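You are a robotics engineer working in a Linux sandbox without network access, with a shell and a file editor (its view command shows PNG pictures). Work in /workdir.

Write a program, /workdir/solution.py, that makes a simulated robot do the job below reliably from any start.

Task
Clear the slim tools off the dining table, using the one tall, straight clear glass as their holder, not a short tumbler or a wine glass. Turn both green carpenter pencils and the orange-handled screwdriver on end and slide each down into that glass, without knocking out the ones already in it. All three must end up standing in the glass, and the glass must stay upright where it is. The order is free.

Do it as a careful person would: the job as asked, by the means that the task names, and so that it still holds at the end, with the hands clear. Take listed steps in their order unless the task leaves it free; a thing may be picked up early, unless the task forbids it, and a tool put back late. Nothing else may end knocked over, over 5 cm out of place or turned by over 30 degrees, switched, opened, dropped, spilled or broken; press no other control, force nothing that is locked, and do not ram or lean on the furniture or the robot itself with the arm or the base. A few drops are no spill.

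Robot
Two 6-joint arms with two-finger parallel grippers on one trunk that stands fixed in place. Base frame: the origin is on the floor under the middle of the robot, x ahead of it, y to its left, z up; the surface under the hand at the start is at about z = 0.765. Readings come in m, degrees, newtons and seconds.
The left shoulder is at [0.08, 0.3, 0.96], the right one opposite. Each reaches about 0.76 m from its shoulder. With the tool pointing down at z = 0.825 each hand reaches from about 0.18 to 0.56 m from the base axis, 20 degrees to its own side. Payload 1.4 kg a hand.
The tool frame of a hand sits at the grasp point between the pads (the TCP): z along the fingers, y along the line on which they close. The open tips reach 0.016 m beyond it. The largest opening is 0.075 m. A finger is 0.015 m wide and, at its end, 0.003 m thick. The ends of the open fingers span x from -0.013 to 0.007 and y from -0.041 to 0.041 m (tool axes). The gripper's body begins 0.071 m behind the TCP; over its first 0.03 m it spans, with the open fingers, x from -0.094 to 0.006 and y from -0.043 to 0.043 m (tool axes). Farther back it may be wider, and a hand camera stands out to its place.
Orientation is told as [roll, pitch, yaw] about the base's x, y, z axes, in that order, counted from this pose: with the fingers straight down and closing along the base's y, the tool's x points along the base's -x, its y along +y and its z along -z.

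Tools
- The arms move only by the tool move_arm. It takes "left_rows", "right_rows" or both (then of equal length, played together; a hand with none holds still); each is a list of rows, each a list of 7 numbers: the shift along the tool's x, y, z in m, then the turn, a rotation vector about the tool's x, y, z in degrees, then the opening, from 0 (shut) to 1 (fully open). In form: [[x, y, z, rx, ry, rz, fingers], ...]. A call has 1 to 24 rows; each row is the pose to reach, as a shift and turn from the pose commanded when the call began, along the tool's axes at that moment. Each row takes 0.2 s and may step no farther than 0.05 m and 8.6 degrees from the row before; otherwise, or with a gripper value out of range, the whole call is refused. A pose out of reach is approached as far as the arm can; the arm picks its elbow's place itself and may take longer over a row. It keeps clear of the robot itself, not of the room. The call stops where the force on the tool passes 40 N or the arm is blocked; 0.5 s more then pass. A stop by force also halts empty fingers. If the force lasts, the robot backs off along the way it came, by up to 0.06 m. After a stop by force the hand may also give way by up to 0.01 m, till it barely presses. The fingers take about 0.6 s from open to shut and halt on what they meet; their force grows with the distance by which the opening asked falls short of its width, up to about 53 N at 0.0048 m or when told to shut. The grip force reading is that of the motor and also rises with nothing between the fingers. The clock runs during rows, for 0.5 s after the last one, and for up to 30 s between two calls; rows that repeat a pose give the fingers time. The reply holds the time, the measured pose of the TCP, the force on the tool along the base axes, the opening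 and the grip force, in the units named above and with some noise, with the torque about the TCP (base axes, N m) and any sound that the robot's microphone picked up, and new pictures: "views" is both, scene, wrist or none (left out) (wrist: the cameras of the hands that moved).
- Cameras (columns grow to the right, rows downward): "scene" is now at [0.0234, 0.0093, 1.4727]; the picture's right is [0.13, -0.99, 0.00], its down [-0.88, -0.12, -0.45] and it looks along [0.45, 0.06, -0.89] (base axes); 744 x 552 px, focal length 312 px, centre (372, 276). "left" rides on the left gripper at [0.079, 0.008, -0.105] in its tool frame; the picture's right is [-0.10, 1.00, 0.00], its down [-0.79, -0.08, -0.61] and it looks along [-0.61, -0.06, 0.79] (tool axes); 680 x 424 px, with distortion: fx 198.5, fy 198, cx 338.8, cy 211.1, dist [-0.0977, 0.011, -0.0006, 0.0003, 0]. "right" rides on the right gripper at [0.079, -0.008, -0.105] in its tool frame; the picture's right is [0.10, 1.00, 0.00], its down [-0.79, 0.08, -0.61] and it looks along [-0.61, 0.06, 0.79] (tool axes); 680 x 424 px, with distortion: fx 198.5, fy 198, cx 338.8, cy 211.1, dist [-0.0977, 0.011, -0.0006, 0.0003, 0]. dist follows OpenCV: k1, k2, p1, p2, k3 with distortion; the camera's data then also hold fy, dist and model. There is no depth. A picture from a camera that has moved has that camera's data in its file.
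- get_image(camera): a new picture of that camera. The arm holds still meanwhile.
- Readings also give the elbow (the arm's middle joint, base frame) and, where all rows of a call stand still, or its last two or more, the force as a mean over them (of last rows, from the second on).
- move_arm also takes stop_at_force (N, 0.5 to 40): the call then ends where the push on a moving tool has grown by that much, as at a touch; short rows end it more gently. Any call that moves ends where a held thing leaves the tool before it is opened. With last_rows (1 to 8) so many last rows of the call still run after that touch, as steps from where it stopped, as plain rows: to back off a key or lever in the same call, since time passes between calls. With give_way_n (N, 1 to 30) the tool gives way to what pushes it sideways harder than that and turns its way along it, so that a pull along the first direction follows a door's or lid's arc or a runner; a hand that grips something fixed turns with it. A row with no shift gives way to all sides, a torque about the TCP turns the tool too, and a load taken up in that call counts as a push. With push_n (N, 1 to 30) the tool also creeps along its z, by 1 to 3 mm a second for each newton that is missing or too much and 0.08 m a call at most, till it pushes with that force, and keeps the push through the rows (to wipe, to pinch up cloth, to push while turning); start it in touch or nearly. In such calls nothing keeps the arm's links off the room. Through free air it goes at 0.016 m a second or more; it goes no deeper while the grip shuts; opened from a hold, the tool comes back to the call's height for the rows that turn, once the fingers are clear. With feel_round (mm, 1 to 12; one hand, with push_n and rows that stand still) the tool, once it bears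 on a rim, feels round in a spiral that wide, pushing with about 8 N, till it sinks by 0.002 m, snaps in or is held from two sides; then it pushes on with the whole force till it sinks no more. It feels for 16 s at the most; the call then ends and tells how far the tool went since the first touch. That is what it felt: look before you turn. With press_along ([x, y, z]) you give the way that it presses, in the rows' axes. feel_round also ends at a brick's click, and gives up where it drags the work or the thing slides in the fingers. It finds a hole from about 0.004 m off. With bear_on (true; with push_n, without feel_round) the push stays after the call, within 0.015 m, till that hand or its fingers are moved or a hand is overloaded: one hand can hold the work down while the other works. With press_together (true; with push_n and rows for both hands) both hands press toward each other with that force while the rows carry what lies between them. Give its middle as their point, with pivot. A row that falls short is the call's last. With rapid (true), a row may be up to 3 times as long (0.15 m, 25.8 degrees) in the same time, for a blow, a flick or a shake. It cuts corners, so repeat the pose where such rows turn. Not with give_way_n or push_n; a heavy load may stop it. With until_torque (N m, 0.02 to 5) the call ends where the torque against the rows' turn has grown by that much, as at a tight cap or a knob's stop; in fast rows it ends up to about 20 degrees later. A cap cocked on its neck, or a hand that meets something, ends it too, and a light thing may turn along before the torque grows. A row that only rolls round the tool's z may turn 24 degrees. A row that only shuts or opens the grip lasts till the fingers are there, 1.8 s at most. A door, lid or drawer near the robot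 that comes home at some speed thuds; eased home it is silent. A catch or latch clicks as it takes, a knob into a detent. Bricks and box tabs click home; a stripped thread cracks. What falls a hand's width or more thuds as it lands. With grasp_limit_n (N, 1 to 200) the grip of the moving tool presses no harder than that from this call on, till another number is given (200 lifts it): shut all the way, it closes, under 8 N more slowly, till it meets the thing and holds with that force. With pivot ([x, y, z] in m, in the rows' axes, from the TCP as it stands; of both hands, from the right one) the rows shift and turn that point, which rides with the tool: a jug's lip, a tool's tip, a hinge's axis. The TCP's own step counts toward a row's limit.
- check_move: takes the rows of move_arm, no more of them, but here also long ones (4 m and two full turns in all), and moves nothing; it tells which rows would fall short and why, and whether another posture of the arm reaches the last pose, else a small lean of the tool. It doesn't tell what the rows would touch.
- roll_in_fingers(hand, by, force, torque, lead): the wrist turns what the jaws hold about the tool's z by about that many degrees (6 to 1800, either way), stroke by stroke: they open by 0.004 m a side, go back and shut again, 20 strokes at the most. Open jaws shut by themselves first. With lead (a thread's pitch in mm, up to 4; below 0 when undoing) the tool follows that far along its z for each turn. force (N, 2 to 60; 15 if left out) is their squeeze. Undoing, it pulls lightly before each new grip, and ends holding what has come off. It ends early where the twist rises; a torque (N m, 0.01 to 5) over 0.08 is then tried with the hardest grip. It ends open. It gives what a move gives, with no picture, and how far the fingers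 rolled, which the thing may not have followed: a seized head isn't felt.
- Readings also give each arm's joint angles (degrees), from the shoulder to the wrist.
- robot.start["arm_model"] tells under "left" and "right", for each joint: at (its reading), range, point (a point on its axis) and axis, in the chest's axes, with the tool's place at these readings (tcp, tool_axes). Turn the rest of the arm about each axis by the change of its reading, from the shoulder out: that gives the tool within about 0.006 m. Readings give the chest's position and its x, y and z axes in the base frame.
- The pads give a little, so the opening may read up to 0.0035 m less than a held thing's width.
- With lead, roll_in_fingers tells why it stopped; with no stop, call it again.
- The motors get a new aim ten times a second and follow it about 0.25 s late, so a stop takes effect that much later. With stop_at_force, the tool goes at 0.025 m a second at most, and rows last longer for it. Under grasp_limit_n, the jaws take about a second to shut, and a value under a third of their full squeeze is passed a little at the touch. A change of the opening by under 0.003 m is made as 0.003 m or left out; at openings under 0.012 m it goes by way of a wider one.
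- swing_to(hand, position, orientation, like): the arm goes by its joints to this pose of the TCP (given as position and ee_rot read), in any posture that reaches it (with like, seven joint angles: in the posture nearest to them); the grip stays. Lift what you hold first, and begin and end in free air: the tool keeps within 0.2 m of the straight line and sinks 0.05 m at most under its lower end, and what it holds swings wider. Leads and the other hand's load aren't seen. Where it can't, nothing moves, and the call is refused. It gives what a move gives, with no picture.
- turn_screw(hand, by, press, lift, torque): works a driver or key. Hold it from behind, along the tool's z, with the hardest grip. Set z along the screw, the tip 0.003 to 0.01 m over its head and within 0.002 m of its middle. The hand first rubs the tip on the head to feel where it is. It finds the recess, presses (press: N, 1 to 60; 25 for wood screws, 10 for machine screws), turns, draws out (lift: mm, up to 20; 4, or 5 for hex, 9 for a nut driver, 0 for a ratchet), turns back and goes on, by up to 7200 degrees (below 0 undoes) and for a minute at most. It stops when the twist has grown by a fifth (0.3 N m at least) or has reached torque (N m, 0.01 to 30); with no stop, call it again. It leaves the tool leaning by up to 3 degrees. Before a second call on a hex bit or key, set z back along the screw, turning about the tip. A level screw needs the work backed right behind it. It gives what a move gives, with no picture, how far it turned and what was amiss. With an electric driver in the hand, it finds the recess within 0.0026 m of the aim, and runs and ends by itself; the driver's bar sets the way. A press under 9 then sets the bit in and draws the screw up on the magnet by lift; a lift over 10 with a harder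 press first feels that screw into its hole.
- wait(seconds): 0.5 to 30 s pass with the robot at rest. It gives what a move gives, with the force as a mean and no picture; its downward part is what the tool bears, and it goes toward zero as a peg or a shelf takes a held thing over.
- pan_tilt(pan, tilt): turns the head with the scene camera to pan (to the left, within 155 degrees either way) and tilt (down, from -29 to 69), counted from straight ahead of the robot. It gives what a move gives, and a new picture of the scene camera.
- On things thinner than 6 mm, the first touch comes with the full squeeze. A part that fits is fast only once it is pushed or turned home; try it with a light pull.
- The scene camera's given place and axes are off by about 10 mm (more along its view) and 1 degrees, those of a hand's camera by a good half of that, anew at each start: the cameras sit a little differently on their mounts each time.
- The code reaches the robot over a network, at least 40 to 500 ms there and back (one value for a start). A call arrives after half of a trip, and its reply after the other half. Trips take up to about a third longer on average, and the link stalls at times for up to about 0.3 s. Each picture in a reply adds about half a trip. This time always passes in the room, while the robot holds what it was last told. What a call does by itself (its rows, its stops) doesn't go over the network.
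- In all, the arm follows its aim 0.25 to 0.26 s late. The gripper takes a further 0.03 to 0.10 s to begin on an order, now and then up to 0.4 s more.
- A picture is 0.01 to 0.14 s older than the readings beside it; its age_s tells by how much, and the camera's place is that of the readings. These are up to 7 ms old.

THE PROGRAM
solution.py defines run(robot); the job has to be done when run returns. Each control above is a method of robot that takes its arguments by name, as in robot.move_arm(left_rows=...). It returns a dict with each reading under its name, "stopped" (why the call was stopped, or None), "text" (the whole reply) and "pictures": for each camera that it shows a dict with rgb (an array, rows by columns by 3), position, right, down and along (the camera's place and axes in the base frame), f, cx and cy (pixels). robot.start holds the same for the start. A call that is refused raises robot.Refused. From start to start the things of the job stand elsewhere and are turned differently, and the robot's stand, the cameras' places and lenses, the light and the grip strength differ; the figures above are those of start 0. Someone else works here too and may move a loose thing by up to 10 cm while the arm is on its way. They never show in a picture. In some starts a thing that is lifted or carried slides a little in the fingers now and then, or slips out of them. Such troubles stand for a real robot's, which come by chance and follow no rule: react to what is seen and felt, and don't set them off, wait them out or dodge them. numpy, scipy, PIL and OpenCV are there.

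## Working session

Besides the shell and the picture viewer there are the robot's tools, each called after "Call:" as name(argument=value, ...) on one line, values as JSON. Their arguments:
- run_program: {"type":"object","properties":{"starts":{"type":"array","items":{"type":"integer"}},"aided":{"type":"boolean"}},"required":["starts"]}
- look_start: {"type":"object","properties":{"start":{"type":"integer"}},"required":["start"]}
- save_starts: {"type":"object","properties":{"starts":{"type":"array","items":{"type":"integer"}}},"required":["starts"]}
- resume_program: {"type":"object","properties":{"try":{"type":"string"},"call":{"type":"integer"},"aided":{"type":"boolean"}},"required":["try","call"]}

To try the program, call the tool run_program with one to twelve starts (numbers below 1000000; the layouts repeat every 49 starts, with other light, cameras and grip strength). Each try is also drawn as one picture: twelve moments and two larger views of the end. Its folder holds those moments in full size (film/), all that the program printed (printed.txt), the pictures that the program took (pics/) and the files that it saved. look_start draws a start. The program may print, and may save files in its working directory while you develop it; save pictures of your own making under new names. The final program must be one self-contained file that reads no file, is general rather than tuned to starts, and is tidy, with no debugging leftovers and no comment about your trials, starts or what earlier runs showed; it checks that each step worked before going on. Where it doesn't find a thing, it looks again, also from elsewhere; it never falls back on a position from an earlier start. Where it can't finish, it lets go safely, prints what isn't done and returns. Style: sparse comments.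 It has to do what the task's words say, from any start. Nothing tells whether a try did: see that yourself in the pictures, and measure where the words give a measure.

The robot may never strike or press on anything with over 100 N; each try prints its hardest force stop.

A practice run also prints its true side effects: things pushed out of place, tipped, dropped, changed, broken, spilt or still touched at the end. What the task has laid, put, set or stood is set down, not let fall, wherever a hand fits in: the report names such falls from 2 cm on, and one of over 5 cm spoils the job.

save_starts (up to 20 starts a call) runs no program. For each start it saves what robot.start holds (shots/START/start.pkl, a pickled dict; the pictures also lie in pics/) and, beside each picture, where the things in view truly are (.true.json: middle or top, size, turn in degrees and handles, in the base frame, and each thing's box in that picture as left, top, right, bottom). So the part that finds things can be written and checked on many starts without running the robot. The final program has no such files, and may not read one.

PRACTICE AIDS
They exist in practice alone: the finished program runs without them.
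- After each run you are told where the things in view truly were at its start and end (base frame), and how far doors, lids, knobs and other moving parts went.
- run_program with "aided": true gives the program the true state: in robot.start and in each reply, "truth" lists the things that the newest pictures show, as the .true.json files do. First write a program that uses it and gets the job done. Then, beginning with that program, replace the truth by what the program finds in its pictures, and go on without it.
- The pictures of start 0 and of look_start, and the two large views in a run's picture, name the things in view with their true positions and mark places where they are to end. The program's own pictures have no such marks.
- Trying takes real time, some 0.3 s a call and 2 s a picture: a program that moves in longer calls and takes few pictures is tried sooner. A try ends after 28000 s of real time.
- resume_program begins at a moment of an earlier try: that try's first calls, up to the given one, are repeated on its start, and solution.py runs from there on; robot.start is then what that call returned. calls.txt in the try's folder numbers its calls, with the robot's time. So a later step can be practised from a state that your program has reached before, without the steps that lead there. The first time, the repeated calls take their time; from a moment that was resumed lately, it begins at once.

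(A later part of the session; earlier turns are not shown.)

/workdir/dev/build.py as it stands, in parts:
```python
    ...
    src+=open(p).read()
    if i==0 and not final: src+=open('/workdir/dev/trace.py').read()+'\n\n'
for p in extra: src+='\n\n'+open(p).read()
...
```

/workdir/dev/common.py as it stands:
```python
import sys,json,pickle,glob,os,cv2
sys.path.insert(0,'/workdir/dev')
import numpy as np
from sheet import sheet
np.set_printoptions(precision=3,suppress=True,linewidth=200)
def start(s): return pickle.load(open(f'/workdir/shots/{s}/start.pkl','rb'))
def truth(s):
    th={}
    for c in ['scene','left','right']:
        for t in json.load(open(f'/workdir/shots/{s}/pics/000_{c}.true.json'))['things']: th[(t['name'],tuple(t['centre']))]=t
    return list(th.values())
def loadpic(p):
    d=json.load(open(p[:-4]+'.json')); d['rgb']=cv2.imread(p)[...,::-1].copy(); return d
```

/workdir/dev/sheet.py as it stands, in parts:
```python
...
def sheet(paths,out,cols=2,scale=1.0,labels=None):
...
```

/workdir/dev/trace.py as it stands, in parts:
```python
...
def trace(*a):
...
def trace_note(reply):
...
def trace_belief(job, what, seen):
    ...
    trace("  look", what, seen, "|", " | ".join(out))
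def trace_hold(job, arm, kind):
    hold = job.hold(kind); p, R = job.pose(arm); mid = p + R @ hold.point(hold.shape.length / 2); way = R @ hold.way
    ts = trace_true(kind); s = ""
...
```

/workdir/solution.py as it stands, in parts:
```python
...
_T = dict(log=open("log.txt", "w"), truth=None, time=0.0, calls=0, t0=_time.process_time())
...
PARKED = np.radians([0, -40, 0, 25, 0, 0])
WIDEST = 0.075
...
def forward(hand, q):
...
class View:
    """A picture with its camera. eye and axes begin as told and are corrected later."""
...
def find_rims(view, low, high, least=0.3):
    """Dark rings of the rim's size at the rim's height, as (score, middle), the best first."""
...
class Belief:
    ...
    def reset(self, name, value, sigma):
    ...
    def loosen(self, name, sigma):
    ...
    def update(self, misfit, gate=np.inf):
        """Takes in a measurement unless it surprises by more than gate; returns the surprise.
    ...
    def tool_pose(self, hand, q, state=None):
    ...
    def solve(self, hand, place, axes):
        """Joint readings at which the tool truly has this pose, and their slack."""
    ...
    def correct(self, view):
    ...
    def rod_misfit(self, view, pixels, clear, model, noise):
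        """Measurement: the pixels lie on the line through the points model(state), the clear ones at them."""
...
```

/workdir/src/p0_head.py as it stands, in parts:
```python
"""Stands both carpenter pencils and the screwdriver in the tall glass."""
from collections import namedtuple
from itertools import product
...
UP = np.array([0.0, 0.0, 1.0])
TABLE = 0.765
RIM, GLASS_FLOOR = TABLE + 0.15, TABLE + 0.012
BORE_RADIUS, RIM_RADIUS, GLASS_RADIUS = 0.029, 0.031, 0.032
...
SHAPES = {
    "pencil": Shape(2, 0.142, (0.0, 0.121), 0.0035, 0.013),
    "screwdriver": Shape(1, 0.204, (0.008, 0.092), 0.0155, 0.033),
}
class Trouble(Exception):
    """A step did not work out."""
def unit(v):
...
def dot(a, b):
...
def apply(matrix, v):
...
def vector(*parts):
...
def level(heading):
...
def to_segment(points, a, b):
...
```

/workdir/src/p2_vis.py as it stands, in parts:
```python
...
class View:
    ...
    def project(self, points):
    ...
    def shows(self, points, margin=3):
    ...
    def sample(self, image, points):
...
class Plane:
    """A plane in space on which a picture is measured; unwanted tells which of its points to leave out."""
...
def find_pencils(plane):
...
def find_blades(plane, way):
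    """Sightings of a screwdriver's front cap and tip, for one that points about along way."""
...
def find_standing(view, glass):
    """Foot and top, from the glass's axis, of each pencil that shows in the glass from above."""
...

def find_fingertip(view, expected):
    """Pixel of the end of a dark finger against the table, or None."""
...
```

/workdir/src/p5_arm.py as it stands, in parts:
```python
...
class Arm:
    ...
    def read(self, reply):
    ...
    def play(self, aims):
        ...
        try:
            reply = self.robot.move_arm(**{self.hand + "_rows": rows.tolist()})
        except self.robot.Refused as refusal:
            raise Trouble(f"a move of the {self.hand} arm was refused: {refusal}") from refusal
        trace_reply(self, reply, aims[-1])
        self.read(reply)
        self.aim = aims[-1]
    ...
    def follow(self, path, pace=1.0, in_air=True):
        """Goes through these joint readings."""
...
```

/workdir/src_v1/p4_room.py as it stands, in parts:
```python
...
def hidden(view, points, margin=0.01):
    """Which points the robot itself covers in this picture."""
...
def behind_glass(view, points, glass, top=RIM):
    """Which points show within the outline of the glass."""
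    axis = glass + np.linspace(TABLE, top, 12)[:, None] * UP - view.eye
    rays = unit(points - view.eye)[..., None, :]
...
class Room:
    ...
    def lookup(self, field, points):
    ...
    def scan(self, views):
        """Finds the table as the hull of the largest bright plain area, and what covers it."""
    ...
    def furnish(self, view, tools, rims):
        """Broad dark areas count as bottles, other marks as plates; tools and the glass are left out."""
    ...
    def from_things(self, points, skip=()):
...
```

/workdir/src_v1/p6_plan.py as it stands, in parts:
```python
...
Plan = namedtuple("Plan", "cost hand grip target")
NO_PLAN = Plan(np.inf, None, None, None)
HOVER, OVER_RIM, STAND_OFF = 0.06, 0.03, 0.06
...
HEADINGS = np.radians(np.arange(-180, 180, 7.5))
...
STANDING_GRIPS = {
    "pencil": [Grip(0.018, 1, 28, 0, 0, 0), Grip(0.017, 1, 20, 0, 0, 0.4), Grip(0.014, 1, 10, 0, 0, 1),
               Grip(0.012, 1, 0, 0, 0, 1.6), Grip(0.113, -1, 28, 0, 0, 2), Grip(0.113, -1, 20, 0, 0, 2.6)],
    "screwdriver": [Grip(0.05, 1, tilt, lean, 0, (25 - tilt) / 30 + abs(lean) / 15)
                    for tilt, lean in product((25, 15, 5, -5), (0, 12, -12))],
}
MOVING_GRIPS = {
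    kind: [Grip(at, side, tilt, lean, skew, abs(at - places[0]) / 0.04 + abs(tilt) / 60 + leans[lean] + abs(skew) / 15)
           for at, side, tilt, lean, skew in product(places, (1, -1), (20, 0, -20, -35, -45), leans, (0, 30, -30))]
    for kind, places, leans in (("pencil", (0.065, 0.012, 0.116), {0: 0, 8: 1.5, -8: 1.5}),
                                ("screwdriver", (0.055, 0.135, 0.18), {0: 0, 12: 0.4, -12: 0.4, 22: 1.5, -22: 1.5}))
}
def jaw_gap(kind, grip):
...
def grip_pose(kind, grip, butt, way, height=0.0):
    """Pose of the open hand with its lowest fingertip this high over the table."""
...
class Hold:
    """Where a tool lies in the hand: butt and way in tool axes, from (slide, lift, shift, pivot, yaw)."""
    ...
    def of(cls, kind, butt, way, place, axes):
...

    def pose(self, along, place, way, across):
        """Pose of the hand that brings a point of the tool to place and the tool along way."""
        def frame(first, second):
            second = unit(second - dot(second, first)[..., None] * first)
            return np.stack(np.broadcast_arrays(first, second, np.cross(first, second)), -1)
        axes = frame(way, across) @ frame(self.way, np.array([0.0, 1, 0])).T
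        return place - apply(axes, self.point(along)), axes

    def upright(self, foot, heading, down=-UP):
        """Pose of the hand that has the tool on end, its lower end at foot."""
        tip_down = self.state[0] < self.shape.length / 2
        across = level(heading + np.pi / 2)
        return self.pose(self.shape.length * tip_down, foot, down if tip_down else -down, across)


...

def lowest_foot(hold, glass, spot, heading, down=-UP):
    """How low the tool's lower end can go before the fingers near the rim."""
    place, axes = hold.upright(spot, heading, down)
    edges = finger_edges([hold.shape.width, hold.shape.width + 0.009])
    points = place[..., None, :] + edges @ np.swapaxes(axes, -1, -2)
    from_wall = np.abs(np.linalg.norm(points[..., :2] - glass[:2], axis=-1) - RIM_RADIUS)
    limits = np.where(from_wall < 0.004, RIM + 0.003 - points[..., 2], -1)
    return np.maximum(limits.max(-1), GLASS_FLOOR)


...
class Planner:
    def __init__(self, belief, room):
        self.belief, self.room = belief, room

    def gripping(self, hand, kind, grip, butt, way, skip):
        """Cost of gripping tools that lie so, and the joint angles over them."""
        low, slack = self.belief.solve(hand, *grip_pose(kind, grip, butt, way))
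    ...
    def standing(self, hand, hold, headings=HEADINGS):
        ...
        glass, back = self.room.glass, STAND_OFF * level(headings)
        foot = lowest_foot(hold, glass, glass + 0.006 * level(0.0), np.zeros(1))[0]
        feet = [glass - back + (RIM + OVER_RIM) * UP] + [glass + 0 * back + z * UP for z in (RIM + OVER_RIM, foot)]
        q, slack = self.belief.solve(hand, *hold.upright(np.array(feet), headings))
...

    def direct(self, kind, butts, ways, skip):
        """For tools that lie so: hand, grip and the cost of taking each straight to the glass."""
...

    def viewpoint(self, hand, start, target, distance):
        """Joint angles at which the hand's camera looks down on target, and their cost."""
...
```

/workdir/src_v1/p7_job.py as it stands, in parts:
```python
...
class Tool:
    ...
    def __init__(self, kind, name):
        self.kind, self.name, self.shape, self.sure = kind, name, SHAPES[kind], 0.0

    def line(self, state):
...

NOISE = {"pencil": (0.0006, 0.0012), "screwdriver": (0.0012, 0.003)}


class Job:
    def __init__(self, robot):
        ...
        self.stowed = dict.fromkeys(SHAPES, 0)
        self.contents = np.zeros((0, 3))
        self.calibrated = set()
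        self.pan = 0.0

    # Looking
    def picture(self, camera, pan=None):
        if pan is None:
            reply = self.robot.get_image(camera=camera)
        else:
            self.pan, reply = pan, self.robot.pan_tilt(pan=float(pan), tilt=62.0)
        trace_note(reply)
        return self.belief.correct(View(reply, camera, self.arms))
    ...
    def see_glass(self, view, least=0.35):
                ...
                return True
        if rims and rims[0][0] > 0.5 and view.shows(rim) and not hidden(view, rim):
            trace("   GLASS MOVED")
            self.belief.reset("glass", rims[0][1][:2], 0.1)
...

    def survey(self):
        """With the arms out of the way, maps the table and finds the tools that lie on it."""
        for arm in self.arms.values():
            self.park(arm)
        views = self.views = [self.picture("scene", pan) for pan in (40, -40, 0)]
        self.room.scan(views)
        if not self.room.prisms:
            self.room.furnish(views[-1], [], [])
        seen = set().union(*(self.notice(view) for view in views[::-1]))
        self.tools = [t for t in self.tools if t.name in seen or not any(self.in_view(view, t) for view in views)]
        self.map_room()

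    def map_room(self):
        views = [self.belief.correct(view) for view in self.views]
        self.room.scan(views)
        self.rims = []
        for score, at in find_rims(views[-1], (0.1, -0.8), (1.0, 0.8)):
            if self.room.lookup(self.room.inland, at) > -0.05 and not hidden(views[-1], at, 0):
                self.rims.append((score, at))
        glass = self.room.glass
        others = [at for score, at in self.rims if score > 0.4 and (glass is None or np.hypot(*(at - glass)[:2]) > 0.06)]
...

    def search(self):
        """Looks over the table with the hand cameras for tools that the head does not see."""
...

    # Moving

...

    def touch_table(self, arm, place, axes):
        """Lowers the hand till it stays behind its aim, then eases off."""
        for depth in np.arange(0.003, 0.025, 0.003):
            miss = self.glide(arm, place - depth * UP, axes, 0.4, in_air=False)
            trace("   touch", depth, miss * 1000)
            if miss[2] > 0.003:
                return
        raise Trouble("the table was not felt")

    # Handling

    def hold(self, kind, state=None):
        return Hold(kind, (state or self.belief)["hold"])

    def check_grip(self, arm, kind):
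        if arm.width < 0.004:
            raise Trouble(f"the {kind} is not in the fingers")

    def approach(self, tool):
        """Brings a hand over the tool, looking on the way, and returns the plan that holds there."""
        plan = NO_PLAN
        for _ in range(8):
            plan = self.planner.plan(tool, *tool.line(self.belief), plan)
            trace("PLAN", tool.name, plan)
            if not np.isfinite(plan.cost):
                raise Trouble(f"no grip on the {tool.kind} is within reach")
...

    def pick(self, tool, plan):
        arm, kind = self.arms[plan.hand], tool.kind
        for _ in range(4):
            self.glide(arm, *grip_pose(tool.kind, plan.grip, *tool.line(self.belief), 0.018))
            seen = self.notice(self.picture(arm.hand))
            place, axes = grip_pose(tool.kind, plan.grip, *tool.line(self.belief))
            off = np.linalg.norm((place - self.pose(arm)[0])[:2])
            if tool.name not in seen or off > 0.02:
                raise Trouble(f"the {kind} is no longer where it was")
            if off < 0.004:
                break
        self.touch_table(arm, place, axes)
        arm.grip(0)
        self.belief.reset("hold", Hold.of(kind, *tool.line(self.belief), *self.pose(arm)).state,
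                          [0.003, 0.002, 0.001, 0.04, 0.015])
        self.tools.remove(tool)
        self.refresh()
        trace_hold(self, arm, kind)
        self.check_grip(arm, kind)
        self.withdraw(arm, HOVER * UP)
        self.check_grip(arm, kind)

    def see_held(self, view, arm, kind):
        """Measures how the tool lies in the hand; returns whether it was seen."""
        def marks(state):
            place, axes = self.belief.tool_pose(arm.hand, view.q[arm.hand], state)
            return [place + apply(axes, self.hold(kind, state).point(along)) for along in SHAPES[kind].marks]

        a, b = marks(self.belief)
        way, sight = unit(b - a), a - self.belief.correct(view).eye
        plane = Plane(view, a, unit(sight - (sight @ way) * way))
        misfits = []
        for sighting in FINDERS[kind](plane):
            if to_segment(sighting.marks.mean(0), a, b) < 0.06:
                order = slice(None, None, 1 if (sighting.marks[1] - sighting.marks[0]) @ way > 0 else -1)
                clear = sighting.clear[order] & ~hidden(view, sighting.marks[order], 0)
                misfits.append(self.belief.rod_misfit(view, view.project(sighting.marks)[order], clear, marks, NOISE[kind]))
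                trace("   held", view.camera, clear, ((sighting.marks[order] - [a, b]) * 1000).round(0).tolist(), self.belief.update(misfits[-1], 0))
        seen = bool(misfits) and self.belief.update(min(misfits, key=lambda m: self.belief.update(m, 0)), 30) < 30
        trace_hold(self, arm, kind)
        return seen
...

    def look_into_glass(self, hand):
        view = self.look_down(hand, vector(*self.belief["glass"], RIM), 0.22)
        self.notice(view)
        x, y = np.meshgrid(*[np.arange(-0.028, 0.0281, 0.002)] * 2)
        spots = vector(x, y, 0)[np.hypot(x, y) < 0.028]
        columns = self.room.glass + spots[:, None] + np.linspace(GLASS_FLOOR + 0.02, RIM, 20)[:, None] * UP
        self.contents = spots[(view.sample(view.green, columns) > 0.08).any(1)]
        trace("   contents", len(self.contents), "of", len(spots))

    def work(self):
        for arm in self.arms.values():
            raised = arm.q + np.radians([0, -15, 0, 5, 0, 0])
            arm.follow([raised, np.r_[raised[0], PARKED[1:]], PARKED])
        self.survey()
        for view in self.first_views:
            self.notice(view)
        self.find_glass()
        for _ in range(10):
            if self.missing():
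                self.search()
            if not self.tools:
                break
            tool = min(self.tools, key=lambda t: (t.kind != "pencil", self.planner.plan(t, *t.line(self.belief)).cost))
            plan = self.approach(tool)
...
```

```bash
cd /workdir && python3 - <<'EOF'
def sub(path, old, new, count=1):
    s=open(path).read()
    assert old in s, (path, old)
    open(path,'w').write(s.replace(old,new,count))
P='src/p6_plan.py'
sub(P,'''    def pose(self, along, place, way, across):
        """Pose of the hand that brings a point of the tool to place and the tool along way."""
        def frame(first, second):
            second = unit(second - dot(second, first)[..., None] * first)
            return np.stack(np.broadcast_arrays(first, second, np.cross(first, second)), -1)
        axes = frame(way, across) @ frame(self.way, np.array([0.0, 1, 0])).T
        return place - apply(axes, self.point(along)), axes

    def upright(self, foot, heading, down=-UP):
        """Pose of the hand that has the tool on end, its lower end at foot."""
        tip_down = self.state[0] < self.shape.length / 2
        across = level(heading + np.pi / 2)
        return self.pose(self.shape.length * tip_down, foot, down if tip_down else -down, across)
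''','''    def foot(self):
        """The end farther from the fingers, and the way to it."""
        if self.state[0] < self.shape.length / 2:
            return self.point(self.shape.length), self.way
        return self.butt, -self.way

    def grip(self, taken):
        """What has become of the grip that was taken."""
        tilt = (np.degrees(self.state[3]) + 90) % 180 - 90
        return taken._replace(at=self.state[0], tilt=np.clip(tilt, -45, 45), skew=0)

    def upright(self, place, heading, down=-UP):
        """Pose of the hand that has the tool on end, its foot at place."""
        def frame(first, second):
            second = unit(second - dot(second, first)[..., None] * first)
            return np.stack(np.broadcast_arrays(first, second, np.cross(first, second)), -1)

        foot, way = self.foot()
        axes = frame(down, level(heading + np.pi / 2)) @ frame(way, np.array([0.0, 1, 0])).T
        return place - apply(axes, foot), axes
''')
sub(P,'''def lowest_foot(hold, glass, spot, heading, down=-UP):
    """How low the tool's lower end can go before the fingers near the rim."""
    place, axes = hold.upright(spot, heading, down)
    edges = finger_edges([hold.shape.width, hold.shape.width + 0.009])
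    points = place[..., None, :] + edges @ np.swapaxes(axes, -1, -2)
    from_wall = np.abs(np.linalg.norm(points[..., :2] - glass[:2], axis=-1) - RIM_RADIUS)
    limits = np.where(from_wall < 0.004, RIM + 0.003 - points[..., 2], -1)
    return np.maximum(limits.max(-1), GLASS_FLOOR)
''','''def lowest_foot(hold, spot, heading, down=-UP):
    """How low the tool's foot can go at this spot from the glass's axis before the fingers near the rim."""
    place, axes = hold.upright(spot * (1, 1, 0), heading, down)
    edges = finger_edges([hold.shape.width, hold.shape.width + 0.009])
    points = place[..., None, :] + edges @ np.swapaxes(axes, -1, -2)
    from_wall = np.abs(np.linalg.norm(points[..., :2], axis=-1) - RIM_RADIUS)
    return np.where(from_wall < 0.004, RIM + 0.003 - points[..., 2], 0).max(-1)
''')
sub(P,'''        self.belief, self.room = belief, room

    def gripping''','''        self.belief, self.room = belief, room
        self.failed = Counter()

    def gripping''')
sub(P,'''        foot = lowest_foot(hold, glass, glass + 0.006 * level(0.0), np.zeros(1))[0]
''','''        foot = max(lowest_foot(hold, 0.006 * level(0.0), 0.0), GLASS_FLOOR)
''')
s=open(P).read()
a=s.index('    def direct('); b=s.index('    def viewpoint(')
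s=s[:a]+'''    def entry(self, hand, hold, heading, contents, tried):
        """Foot and top of the line on which a held tool slides in, clear of the wall and of the contents."""
        spots = np.vstack([0 * UP] + [radius * level(heading + HEADINGS[::4]) for radius in (0.005, 0.01, 0.017)])
        feet, tops = np.moveaxis(list(product(spots + GLASS_FLOOR * UP, spots + RIM * UP)), 1, 0)
        share, down = np.linspace(0, 1, 12), unit(feet - tops)
        lines = feet[:, None] + share[:, None] * (tops - feet)[:, None]
        radii = np.where(share > 0.7, hold.shape.width / 2, 0.005)
        wall = (BORE_RADIUS - np.linalg.norm(lines[..., :2], axis=-1) - radii + 0.006 * (1 - share)).min(1)
        cost = 2 * np.square(np.clip(1 - wall / 0.013, 0, None)) + 3 * np.arccos(-down[:, 2])
        for pencil in contents:
            gap = (to_segment(lines, *pencil) - 0.005 - radii).min(1)
            cost += 2 * np.square(np.clip(1 - gap / 0.008, 0, None))
        for top in tried:
            cost += 1.5 * (np.linalg.norm(tops - top, axis=1) < 0.007)
        cost += 100 * np.maximum(lowest_foot(hold, feet, heading, down) - GLASS_FLOOR, 0)
        for places in (feet, tops + OVER_RIM * UP):
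            slack = self.belief.solve(hand, *hold.upright(self.room.glass + places, heading, down))[1]
            cost += np.square(np.clip(1 - slack / 0.06, 0, None))
        trace("   entry", (feet[cost.argmin(), :2] * 1000).round(0), (tops[cost.argmin(), :2] * 1000).round(0), cost.min())
        return feet[cost.argmin()], tops[cost.argmin()]

    def direct(self, kind, butts, ways, skip):
        """For tools that lie so: hand, grip and the cost of taking each straight to the glass."""
        for hand in SIDE:
            for grip in STANDING_GRIPS[kind]:
                standing, over_rim = self.standing(hand, Hold.after(kind, grip))
                if np.isfinite(standing).any():
                    cost, high = self.gripping(hand, kind, grip, butts, ways, skip)
                    travel = 0.3 * np.abs(high[:, None] - over_rim).max(-1)
                    yield hand, grip, grip.cost + cost + (standing + travel).min(1)

    def plan(self, tool, butt, way, prefer=NO_PLAN):
        """The best way to go on with a tool: to the glass, or first to a better place on the table."""
        kind, skip = tool.kind, [tool.name]

        def rank(plan):
            return plan.cost + 0.5 * (plan.hand != prefer.hand) + 0.5 * (plan.grip != prefer.grip) + self.failed[plan[1:3]]

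        plans = [Plan(cost[0], hand, grip, None) for hand, grip, cost in self.direct(kind, butt[None], way[None], skip)]
        if min(map(rank, plans + [NO_PLAN])) > 5.5:
            places = self.better_places(kind, butt + 0.06 * way, skip)
            takes = [(hand, grip, *self.gripping(hand, kind, grip, butt[None], way[None], skip))
                     for hand in SIDE for grip in MOVING_GRIPS[kind]]
            for hand, grip, first, high in sorted(takes, key=lambda take: take[1].cost + take[2][0])[:16]:
                cost, target = self.laying(hand, kind, grip._replace(skew=0), high, places, skip)
                plans.append(Plan(2 + grip.cost + first[0] + cost, hand, grip, target))
        return min([NO_PLAN] + plans, key=rank)

    def better_places(self, kind, near, skip=()):
        """Butts and ways at which a tool would lie on bare table, and the cost of going on from there."""
        shape = SHAPES[kind]
        x, y, heading = np.meshgrid(np.arange(0.2, 0.65, 0.04), np.arange(-0.52, 0.53, 0.04), HEADINGS[::3])
        ways = level(heading.ravel())
        butts = vector(x.ravel(), y.ravel(), TABLE + shape.height) - ways * shape.length / 2
        points = butts[:, None] + np.linspace(0, shape.length, 6)[:, None] * ways[:, None]
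        space = np.minimum(self.room.lookup(self.room.free, points), self.room.from_things(points, skip)).min(1)
        roomy = space >= min(0.055, np.sort(space)[-100])
        butts, ways = butts[roomy], ways[roomy]
        later = np.min([cost for _, _, cost in self.direct(kind, butts, ways, skip)] + [np.full(len(ways), 20)], 0)
        later = later + 3 * np.linalg.norm(butts + 0.06 * ways - near, axis=1)
        good = np.argsort(later)[:400]
        return butts[good], ways[good], later[good]

    def laying(self, hand, kind, grip, start, places, skip=()):
        """Cost of laying a tool down at the best of these places, and its butt and way there."""
        butts, ways, later = places
        cost, there = self.gripping(hand, kind, grip, butts, ways, skip)
        cost += later + 0.3 * np.abs(there - start).max(-1)
        return cost.min(), (butts[cost.argmin()], ways[cost.argmin()])

'''+s[b:]
open(P,'w').write(s)
sub('src/p0_head.py','from collections import namedtuple','from collections import Counter, namedtuple')
sub('src/p4_room.py','''    axis = glass + np.linspace(TABLE, top, 12)[:, None] * UP - view.eye''','''    axis = glass + np.linspace(TABLE, top, 12)[:, None] * UP - view.eye''')

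J='src/p7_job.py'
sub(J,'''        self.kind, self.name, self.shape, self.sure = kind, name, SHAPES[kind], 0.0
''','''        self.kind, self.name, self.shape = kind, name, SHAPES[kind]
        self.sure, self.tries = 0.0, 0
''')
sub(J,'''NOISE = {"pencil": (0.0006, 0.0012), "screwdriver": (0.0012, 0.003)}
''','''Carried = namedtuple("Carried", "arm kind plan tried")
NOISE = {"pencil": (0.0006, 0.0012), "screwdriver": (0.0012, 0.003)}
EMPTY = 0.0015
''')
sub(J,'''        self.contents = np.zeros((0, 3))
        self.calibrated = set()
        self.pan = 0.0
''','''        self.contents, self.recount = [], None
        self.views, self.rims = [], []
        self.calibrated = set()
        self.pan = 0.0
        self.carried, self.setbacks = None, 0
''')
sub(J,'''        if pan is None:
            reply = self.robot.get_image(camera=camera)
        else:
            self.pan, reply = pan, self.robot.pan_tilt(pan=float(pan), tilt=62.0)
''','''        if pan is None:
            reply = self.robot.get_image(camera=camera)
        else:
            self.pan, reply = pan, self.robot.pan_tilt(pan=float(pan), tilt=62.0)
''')
sub(J,'''        if rims and rims[0][0] > 0.5 and view.shows(rim) and not hidden(view, rim):
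''','''        rims = [(score, at) for score, at in rims if self.room.lookup(self.room.prisms[1][0], at) > 0]
        if rims and rims[0][0] > 0.5 and view.shows(rim) and not hidden(view, rim):
''')
s=open(J).read()
a=s.index('    def survey('); b=s.index('    def map_room(')
s=s[:a]+'''    def survey(self):
        """With the arms out of the way, maps the table and finds the tools that lie on it."""
        for arm in self.arms.values():
            self.park(arm)
        views = self.views = [self.picture("scene", pan) for pan in (40, -40, 0)]
        self.room.scan(views)
        if not self.room.prisms:
            self.room.furnish(views[-1], [], [])
        if self.room.glass_top > RIM:
            self.stowed["screwdriver"] = int(any(shows_handle(view, self.room.glass) for view in views))
            self.room.glass_top = self.room.glass_top if self.stowed["screwdriver"] else RIM
        seen = set().union(*(self.notice(view) for view in views[::-1]))
        self.tools = [t for t in self.tools if t.name in seen or not any(self.in_view(view, t) for view in views)]
        while self.first_views:
            self.notice(self.first_views.pop())
        self.map_room()
        if "glass" not in seen and not self.stowed["screwdriver"]:
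            self.find_glass()

'''+s[b:]
a=s.index('    def search('); b=s.index('    # Moving')
s=s[:a]+'''    def look_into_glass(self, hand):
        view = self.look_down(hand, vector(*self.belief["glass"], RIM), 0.22)
        if "glass" in self.notice(view):
            self.contents = find_standing(view, self.room.glass)
            self.stowed["pencil"] = len(self.contents)

    def search(self, kind):
        """Looks over the table with the hand cameras for a tool that the head does not see."""
        for x, y in ((0.2, -0.52), (0.2, 0.52), (0.4, -0.3), (0.4, 0.3), (0.3, 0), (0.6, 0), (0.55, -0.5), (0.55, 0.5)):
            target = vector(x, y, TABLE)
            if self.room.lookup(self.room.inland, target) > -0.1:
                try:
                    self.notice(self.look_down(None, target, 0.36))
                except Trouble:
                    continue
                if self.lying(kind):
                    break
        self.map_room()

    def lying(self, kind):
        return [tool for tool in self.tools if tool.kind == kind]

'''+s[b:]
a=s.index('    def touch_table('); b=s.index('    def approach(')
s=s[:a]+'''    def touch_table(self, arm, place, axes):
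        """Lowers the hand in small steps till it no longer follows."""
        before = np.inf
        for depth in np.arange(0, 0.025, 0.003):
            lag = self.glide(arm, place - depth * UP, axes, 0.4, in_air=False)[2]
            trace("   touch", depth, lag * 1000)
            if lag > max(0.003, before + 0.0018):
                return
            before = lag
        raise Trouble("the table was not felt")

    # Handling

    def hold(self, state=None):
        return Hold(self.carried.kind, (state or self.belief)["hold"])

    def foot(self):
        place, axes = self.pose(self.carried.arm)
        return place + axes @ self.hold().foot()[0]

    def check_grip(self):
        if self.carried.arm.width < EMPTY:
            raise Trouble(f"the {self.carried.kind} is not in the fingers")

'''+s[b:]
a=s.index('    def pick(')
s=s[:a]+'''    def pick(self, tool, plan):
        arm, kind = self.arms[plan.hand], tool.kind
        self.planner.failed[plan.hand, plan.grip] += 0.7
        for _ in range(4):
            self.glide(arm, *grip_pose(kind, plan.grip, *tool.line(self.belief), 0.018))
            seen = self.notice(self.picture(arm.hand))
            place, axes = grip_pose(kind, plan.grip, *tool.line(self.belief))
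            off = np.linalg.norm((place - self.pose(arm)[0])[:2])
            if tool.name not in seen or off > 0.02:
                raise Trouble(f"the {kind} is no longer where it was")
            if off < 0.004:
                break
        self.touch_table(arm, place, axes)
        self.belief.reset("hold", Hold.of(kind, *tool.line(self.belief), *self.pose(arm)).state,
                          [0.003, 0.002, 0.001, 0.04, 0.015])
        self.carried, self.setbacks = Carried(arm, kind, plan, []), 0
        self.tools.remove(tool)
        self.refresh()
        arm.grip(0)
        trace_hold(self)
        self.check_grip()
        self.withdraw(arm, HOVER * UP)
        self.check_grip()

    def see_held(self, view):
        """Measures how the tool lies in the hand; returns whether it was seen."""
        arm, kind = self.carried[:2]
        shape = SHAPES[kind]
        alongs = shape.marks if kind == "pencil" else (shape.marks[1], shape.length)

        def marks(state):
            place, axes = self.belief.tool_pose(arm.hand, view.q[arm.hand], state)
            return [place + apply(axes, self.hold(state).point(along)) for along in alongs]

        def among_pencils(points):
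            return behind_glass(view, points, self.room.glass) & (self.stowed["pencil"] > 0)

        a, b = marks(self.belief)
        way, sight = unit(b - a), a - self.belief.correct(view).eye
        plane = Plane(view, a, unit(sight - (sight @ way) * way), among_pencils if kind == "pencil" else None)
        misfits = []
        for sighting in find_pencils(plane) if kind == "pencil" else find_blades(plane, way):
            if to_segment(sighting.marks.mean(0), a, b) < 0.07:
                order = slice(None, None, 1 if (sighting.marks[1] - sighting.marks[0]) @ way > 0 else -1)
                ends = sighting.marks[order]
                clear = sighting.clear[order] & ~hidden(view, ends, 0) & ~among_pencils(ends)
                clear[0] |= kind == "screwdriver"
                misfits.append(self.belief.rod_misfit(view, view.project(ends), clear, marks, HELD_NOISE[kind]))
                trace("   held", view.camera, clear, ((ends - [a, b]) * 1000).round(0).tolist(), self.belief.update(misfits[-1], 0))
        seen = bool(misfits) and self.belief.update(min(misfits, key=lambda m: self.belief.update(m, 0)), 20) < 20
        trace_hold(self)
        return seen

    def look_at_work(self, play):
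        """Looks at the glass and at the held tool, which may have slid by play; returns if each was seen."""
        self.check_grip()
        views = [self.picture(self.carried.arm.hand), self.head_picture(self.room.glass)]
        glass = any([self.see_glass(view) for view in views[::-1]])
        self.refresh()
        held = []
        for view in views:
            self.belief.loosen("hold", play * PLAY * (not held))
            if not (seen := self.see_held(view)) and not held:
                self.belief.loosen("hold", 3 * PLAY)
                seen = self.see_held(view)
            held.append(seen)
        trace_belief(self, "both", (glass, held))
        return glass, any(held)

    def lay_down(self):
        """Sets the held tool down on bare table, where it can be taken well."""
        arm, kind, plan, _ = self.carried
        target, grip = plan.target, self.hold().grip(plan.grip)
        if target is None or self.setbacks:
            places = self.planner.better_places(kind, self.pose(arm)[0])
            cost, target = self.planner.laying(arm.hand, kind, grip, arm.q, places)
            if not np.isfinite(cost):
                raise Trouble(f"there is no place to lay the {kind} down")
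        self.travel(arm, self.belief.solve(arm.hand, *grip_pose(kind, grip, *target, HOVER))[0], load=self.hold().load())
        self.look_at_work(1)
        grip = self.hold().grip(grip)
        self.glide(arm, *grip_pose(kind, grip, *target, 0.015))
        self.check_grip()
        self.touch_table(arm, *grip_pose(kind, grip, *target))
        self.let_go(jaw_gap(kind, grip))
        self.withdraw(arm, HOVER * UP)

    def let_go(self, opening):
        arm, self.carried = self.carried.arm, None
        self.planner.failed.clear() if not self.setbacks else None
        arm.grip(opening)

    def bring_to_glass(self):
        """Turns the held tool on end beside the glass's mouth; returns the hand's heading."""
        arm, kind = self.carried[:2]
        blind, seen = np.zeros(len(HEADINGS)), False
        for _ in range(6):
            cost, q = self.planner.standing(arm.hand, self.hold())
            cost += blind + 0.3 * np.abs(q - arm.q).max(-1)
            best = cost.argmin()
            trace("   heading", np.degrees(HEADINGS[best]), cost[best])
            if not np.isfinite(cost[best]):
                raise Trouble(f"the {kind} cannot be brought to the glass as it is held")
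            shift = np.linalg.norm(forward(arm.hand, q[best])[0] - forward(arm.hand, arm.q)[0])
            if seen and shift < 0.03 and self.foot()[2] > RIM + 0.015:
                return HEADINGS[best]
            self.travel(arm, q[best], load=self.hold().load())
            seen = all(self.look_at_work(1))
            blind += 2 * (not seen) * (np.cos(HEADINGS - HEADINGS[best]) > 0.85)
        raise Trouble(f"the {kind} or the glass is not in sight")

    def stand_in_glass(self):
        """Slides the held tool down into the glass along its own length and leaves it there."""
        arm, kind, _, tried = self.carried
        heading = self.bring_to_glass()
        foot, top = self.planner.entry(arm.hand, self.hold(), heading, self.contents, tried)
        down = unit(foot - top)

        def on_line(height):
            return self.room.glass + foot + down * (height - foot[2]) / down[2]

        def go(height):
            return self.glide(arm, *self.hold().upright(on_line(height), heading, down), 0.5)[2]

        def check():
            held = self.look_at_work(0.3)[1]
            if not held or np.linalg.norm(self.foot() - on_line(self.foot()[2])) > 0.02:
                raise Trouble(f"the {kind} is not in line with the glass")

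        go(RIM + OVER_RIM)
        check()
        height = RIM + 0.014
        go(height)
        tried.append(top)
        while height > (bottom := max(lowest_foot(self.hold(), foot, heading, down), GLASS_FLOOR - 0.008)) + 0.001:
            before, height, droop = height, max(height - 0.012, bottom), arm.droop
            lag = go(height)
            trace("   down", height, lag * 1000)
            trace_hold(self)
            self.check_grip()
            if lag > 0.0055:
                arm.droop = droop
                self.glide(arm, *self.pose(arm), in_air=False)
                break
            if height < RIM - 0.045 <= before:
                check()
        trace("   RELEASE at", (self.foot()[2] - GLASS_FLOOR) * 1000)
        if self.foot()[2] - GLASS_FLOOR > max(bottom - GLASS_FLOOR, 0) + (0.012 if len(tried) < 3 else 0.03):
            go(RIM + OVER_RIM)
            raise Trouble(f"the {kind} did not slide down")
        self.left_at_glass()
        self.stowed[kind] += 1
        self.let_go(arm.width + 0.011)
        self.withdraw(arm, (0.03 if kind == "pencil" else 0.01) * UP)
        if kind == "screwdriver":
            arm.grip(WIDEST)
        self.withdraw(arm, 0.04 * UP - 0.07 * level(heading))

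    def left_at_glass(self):
        """Notes that the carried tool may now stand in the glass."""
        if self.carried.kind == "pencil":
            self.recount = self.carried.arm.hand
        else:
            self.room.glass_top = GLASS_FLOOR + SHAPES["screwdriver"].length

    def back_off(self):
        """After a setback, finds out if the tool is still held and lifts the hands clear."""
        self.setbacks += 1
        if self.carried:
            self.carried.arm.grip(0)
            if self.carried.arm.width < EMPTY:
                if np.linalg.norm((self.foot() - self.room.glass)[:2]) < 0.08:
                    self.left_at_glass()
                self.let_go(0.025)
        for arm in self.arms.values():
            lowest = self.foot() if self.carried and arm is self.carried.arm else self.pose(arm)[0]
            at_glass = self.room.glass is not None and np.linalg.norm((lowest - self.room.glass)[:2]) < 0.06
            rise = (self.room.glass_top + OVER_RIM if at_glass else TABLE + HOVER) - lowest[2]
            if rise > 0.01:
                self.withdraw(arm, rise * UP)

    # The whole

    def unfold(self):
        for arm in self.arms.values():
            raised = arm.q + np.radians([0, -15, 0, 5, 0, 0])
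            arm.follow([raised, np.r_[raised[0], PARKED[1:]], PARKED])

    def next_tool(self):
        """Pencils go first, for the screwdriver's handle would be in the fingers' way."""
        for kind, shape in SHAPES.items():
            if not self.stowed["screwdriver"]:
                if self.stowed[kind] < shape.count and not self.lying(kind):
                    self.search(kind)
                tools = [tool for tool in self.lying(kind) if tool.tries < 5]
                if tools:
                    return min(tools, key=lambda tool: tool.tries + np.linalg.norm(self.belief[tool.name][:2]))
        return None

    def step(self):
        """Does what is due next; returns True when nothing is."""
        if self.carried:
            if self.carried.plan.target or self.setbacks >= 3:
                self.lay_down()
            else:
                self.stand_in_glass()
            return False
        hand, self.recount = self.recount, None
        if hand:
            self.look_into_glass(hand)
        self.survey()
        tool = self.next_tool()
        if tool:
            tool.tries += 1
            self.pick(tool, self.approach(tool))
        return tool is None

    def attempt(self, action):
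        try:
            return action()
        except (Trouble, self.robot.Refused) as trouble:
            print("Setback:", trouble)
            trace("SETBACK", trouble)
            if action != self.back_off:
                self.attempt(self.back_off)
            return False

    def work(self):
        self.attempt(self.unfold)
        for _ in range(45):
            if self.attempt(self.step):
                break
        for _ in range(3):
            if self.carried:
                self.attempt(self.lay_down)
        for arm in self.arms.values():
            self.attempt(lambda: self.park(arm))
        undone = [f"{shape.count - self.stowed[kind]} {kind}" for kind, shape in SHAPES.items()
                  if self.stowed[kind] < shape.count]
        print("Not done: " + " and ".join(undone) + " not in the glass" if undone else "All three stand in the glass.")


def run(robot):
    trace_note(robot.start)
    Job(robot).work()
'''
s=s.replace('''EMPTY = 0.0015
''','''HELD_NOISE = {"pencil": (0.0006, 0.0015), "screwdriver": (0.0012, 0.004)}
PLAY = np.array([0.006, 0.002, 0.0005, 0.15, 0.01])
EMPTY = 0.0015
''')
open(J,'w').write(s)
sub('src/p2_vis.py','''def find_fingertip''','''def shows_handle(view, glass):
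    """Whether an orange cap shows over the glass."""
    x, y, z = np.meshgrid(*[np.arange(-0.03, 0.031, 0.005)] * 2, RIM + np.arange(0.045, 0.07, 0.005))
    return np.mean(view.sample(view.orange, glass + vector(x, y, z)) > 0.2) > 0.03


def find_fingertip''')
sub('src/p5_arm.py','''        try:
            reply = self.robot.move_arm(**{self.hand + "_rows": rows.tolist()})
        except self.robot.Refused as refusal:
            raise Trouble(f"a move of the {self.hand} arm was refused: {refusal}") from refusal
''','''        reply = self.robot.move_arm(**{self.hand + "_rows": rows.tolist()})
''')
sub('dev/trace.py','''def trace_hold(job, arm, kind):
    hold = job.hold(kind);''','''def trace_hold(job):
    arm, kind = job.carried[:2]
    hold = job.hold();''')
EOF
python3 dev/build.py && python3 -m pyflakes solution.py; python3 dev/t10.py 0 1 2 3 12
```

```text
1651 lines
0 p  3.3 r 0.113 -1  28 0 0       | p  3.2 r 0.113 -1  28 0 0       | s  3.1 l 0.055 -1   0 0 0 RELAY 3.7s
1 p  5.3 r 0.065 +1  20 0 0 RELAY | p  5.4 r 0.065 -1   0 0 0 RELAY | s  2.9 l 0.050 +1  -5 -12 0       3.8s
2 p  3.3 r 0.065 -1 -35 0 0 RELAY | p  inf - | s  2.7 l 0.055 -1   0 0 0 RELAY 7.8s
3 p  2.6 r 0.012 +1   0 0 0       | p  3.7 r 0.113 -1  28 0 0       | s  0.4 l 0.050 +1  25 0 0       0.4s
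12 p  1.9 r 0.017 +1  20 0 0       | p  1.3 r 0.017 +1  20 0 0       | s  0.5 l 0.050 +1  25 0 0       0.4s
python3.13: No module named pyflakes
```

```bash
cd /workdir && cat > dev/t11.py <<'EOF'
import os,sys; os.chdir('/tmp'); sys.path.insert(0,'/workdir'); sys.path.insert(0,'/workdir/dev')
from common import *
import solution as S, time, types
S._T['log']=sys.stdout
ims=[]
for p in sys.argv[1:]:
    p=os.path.join('/workdir',p); cam=p[:-4].split('_')[-1]
    v=S.View({'pictures':{cam:loadpic(p)}},cam,{})
    c=S.Plane(v,S.RIM*S.UP,S.UP).points(v.centre)
    rims=S.find_rims(v,c-0.15,c+0.15)
    g=rims[0][1]*(1,1,0); t=time.time()
    f=S.find_standing(v,g); print(p,len(f),time.time()-t)
    im=cv2.imread(p); k=5; im=cv2.resize(im,None,fx=k,fy=k,interpolation=cv2.INTER_CUBIC)
    for e in f:
        a,b=(v.project(g+e)+0.5)*k
        cv2.line(im,tuple(a.astype(int)),tuple(b.astype(int)),(0,0,255),1); cv2.circle(im,tuple(b.astype(int)),4,(255,0,0),1)
    x,y=(v.project(rims[0][1])*k).astype(int); ims.append(im[y-200:y+200,x-200:x+200])
sheet(ims,'/workdir/dev/a.png',4,1.0)
EOF
python3 dev/t11.py runs/008_start12/pics/068_right.png runs/008_start12/pics/118_right.png runs/008_start12/pics/021_right.png
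```

```text
Traceback (most recent call last):
  File "/workdir/dev/t11.py", line 11, in <module>
    g=rims[0][1]*(1,1,0); t=time.time()
      ~~~~^^^
IndexError: list index out of range
```

Call:
run_program(starts=[12], aided=true)

```text
start 12: the program ran to its end; ended at 314 s after 165 calls; force stops 0; side effects: none; picture: runs/009_start12/film.png
truly, at the start (base frame, m): carpenter pencil middle [0.366, -0.076, 0.768], turned 83.0 degrees; tall glass middle [0.527, 0.047, 0.84], turned 113.0 degrees; carpenter pencil middle [0.342, -0.232, 0.768], turned -172.0 degrees; cross screwdriver middle [0.359, 0.375, 0.78], turned -43.0 degrees; vegetable oil bottle middle [0.55, -0.486, 0.905], turned 101.0 degrees; elderflower bottle middle [0.55, -0.574, 0.918], turned 109.0 degrees; blue-rimmed plate middle [0.735, 0.2, 0.786], turned 89.0 degrees; blue-rimmed plate middle [0.734, 0.2, 0.78], turned 91.0 degrees; blue-rimmed plate middle [0.734, 0.201, 0.773], turned 91.0 degrees; bottle tray middle [0.55, -0.62, 0.775], turned 90.0 degrees; condiment bottle middle [0.55, -0.662, 0.885], turned 85.0 degrees; wine glass middle [0.788, -0.467, 0.852], turned 93.0 degrees
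truly, at the end (base frame, m): carpenter pencil middle [0.527, 0.062, 0.847], turned -44.0 degrees; tall glass middle [0.527, 0.047, 0.84], turned 112.0 degrees; carpenter pencil middle [0.527, 0.034, 0.847], turned 114.0 degrees; cross screwdriver middle [0.526, 0.048, 0.877], turned 158.0 degrees
Setback: the pencil is no longer where it was
All three stand in the glass.
```

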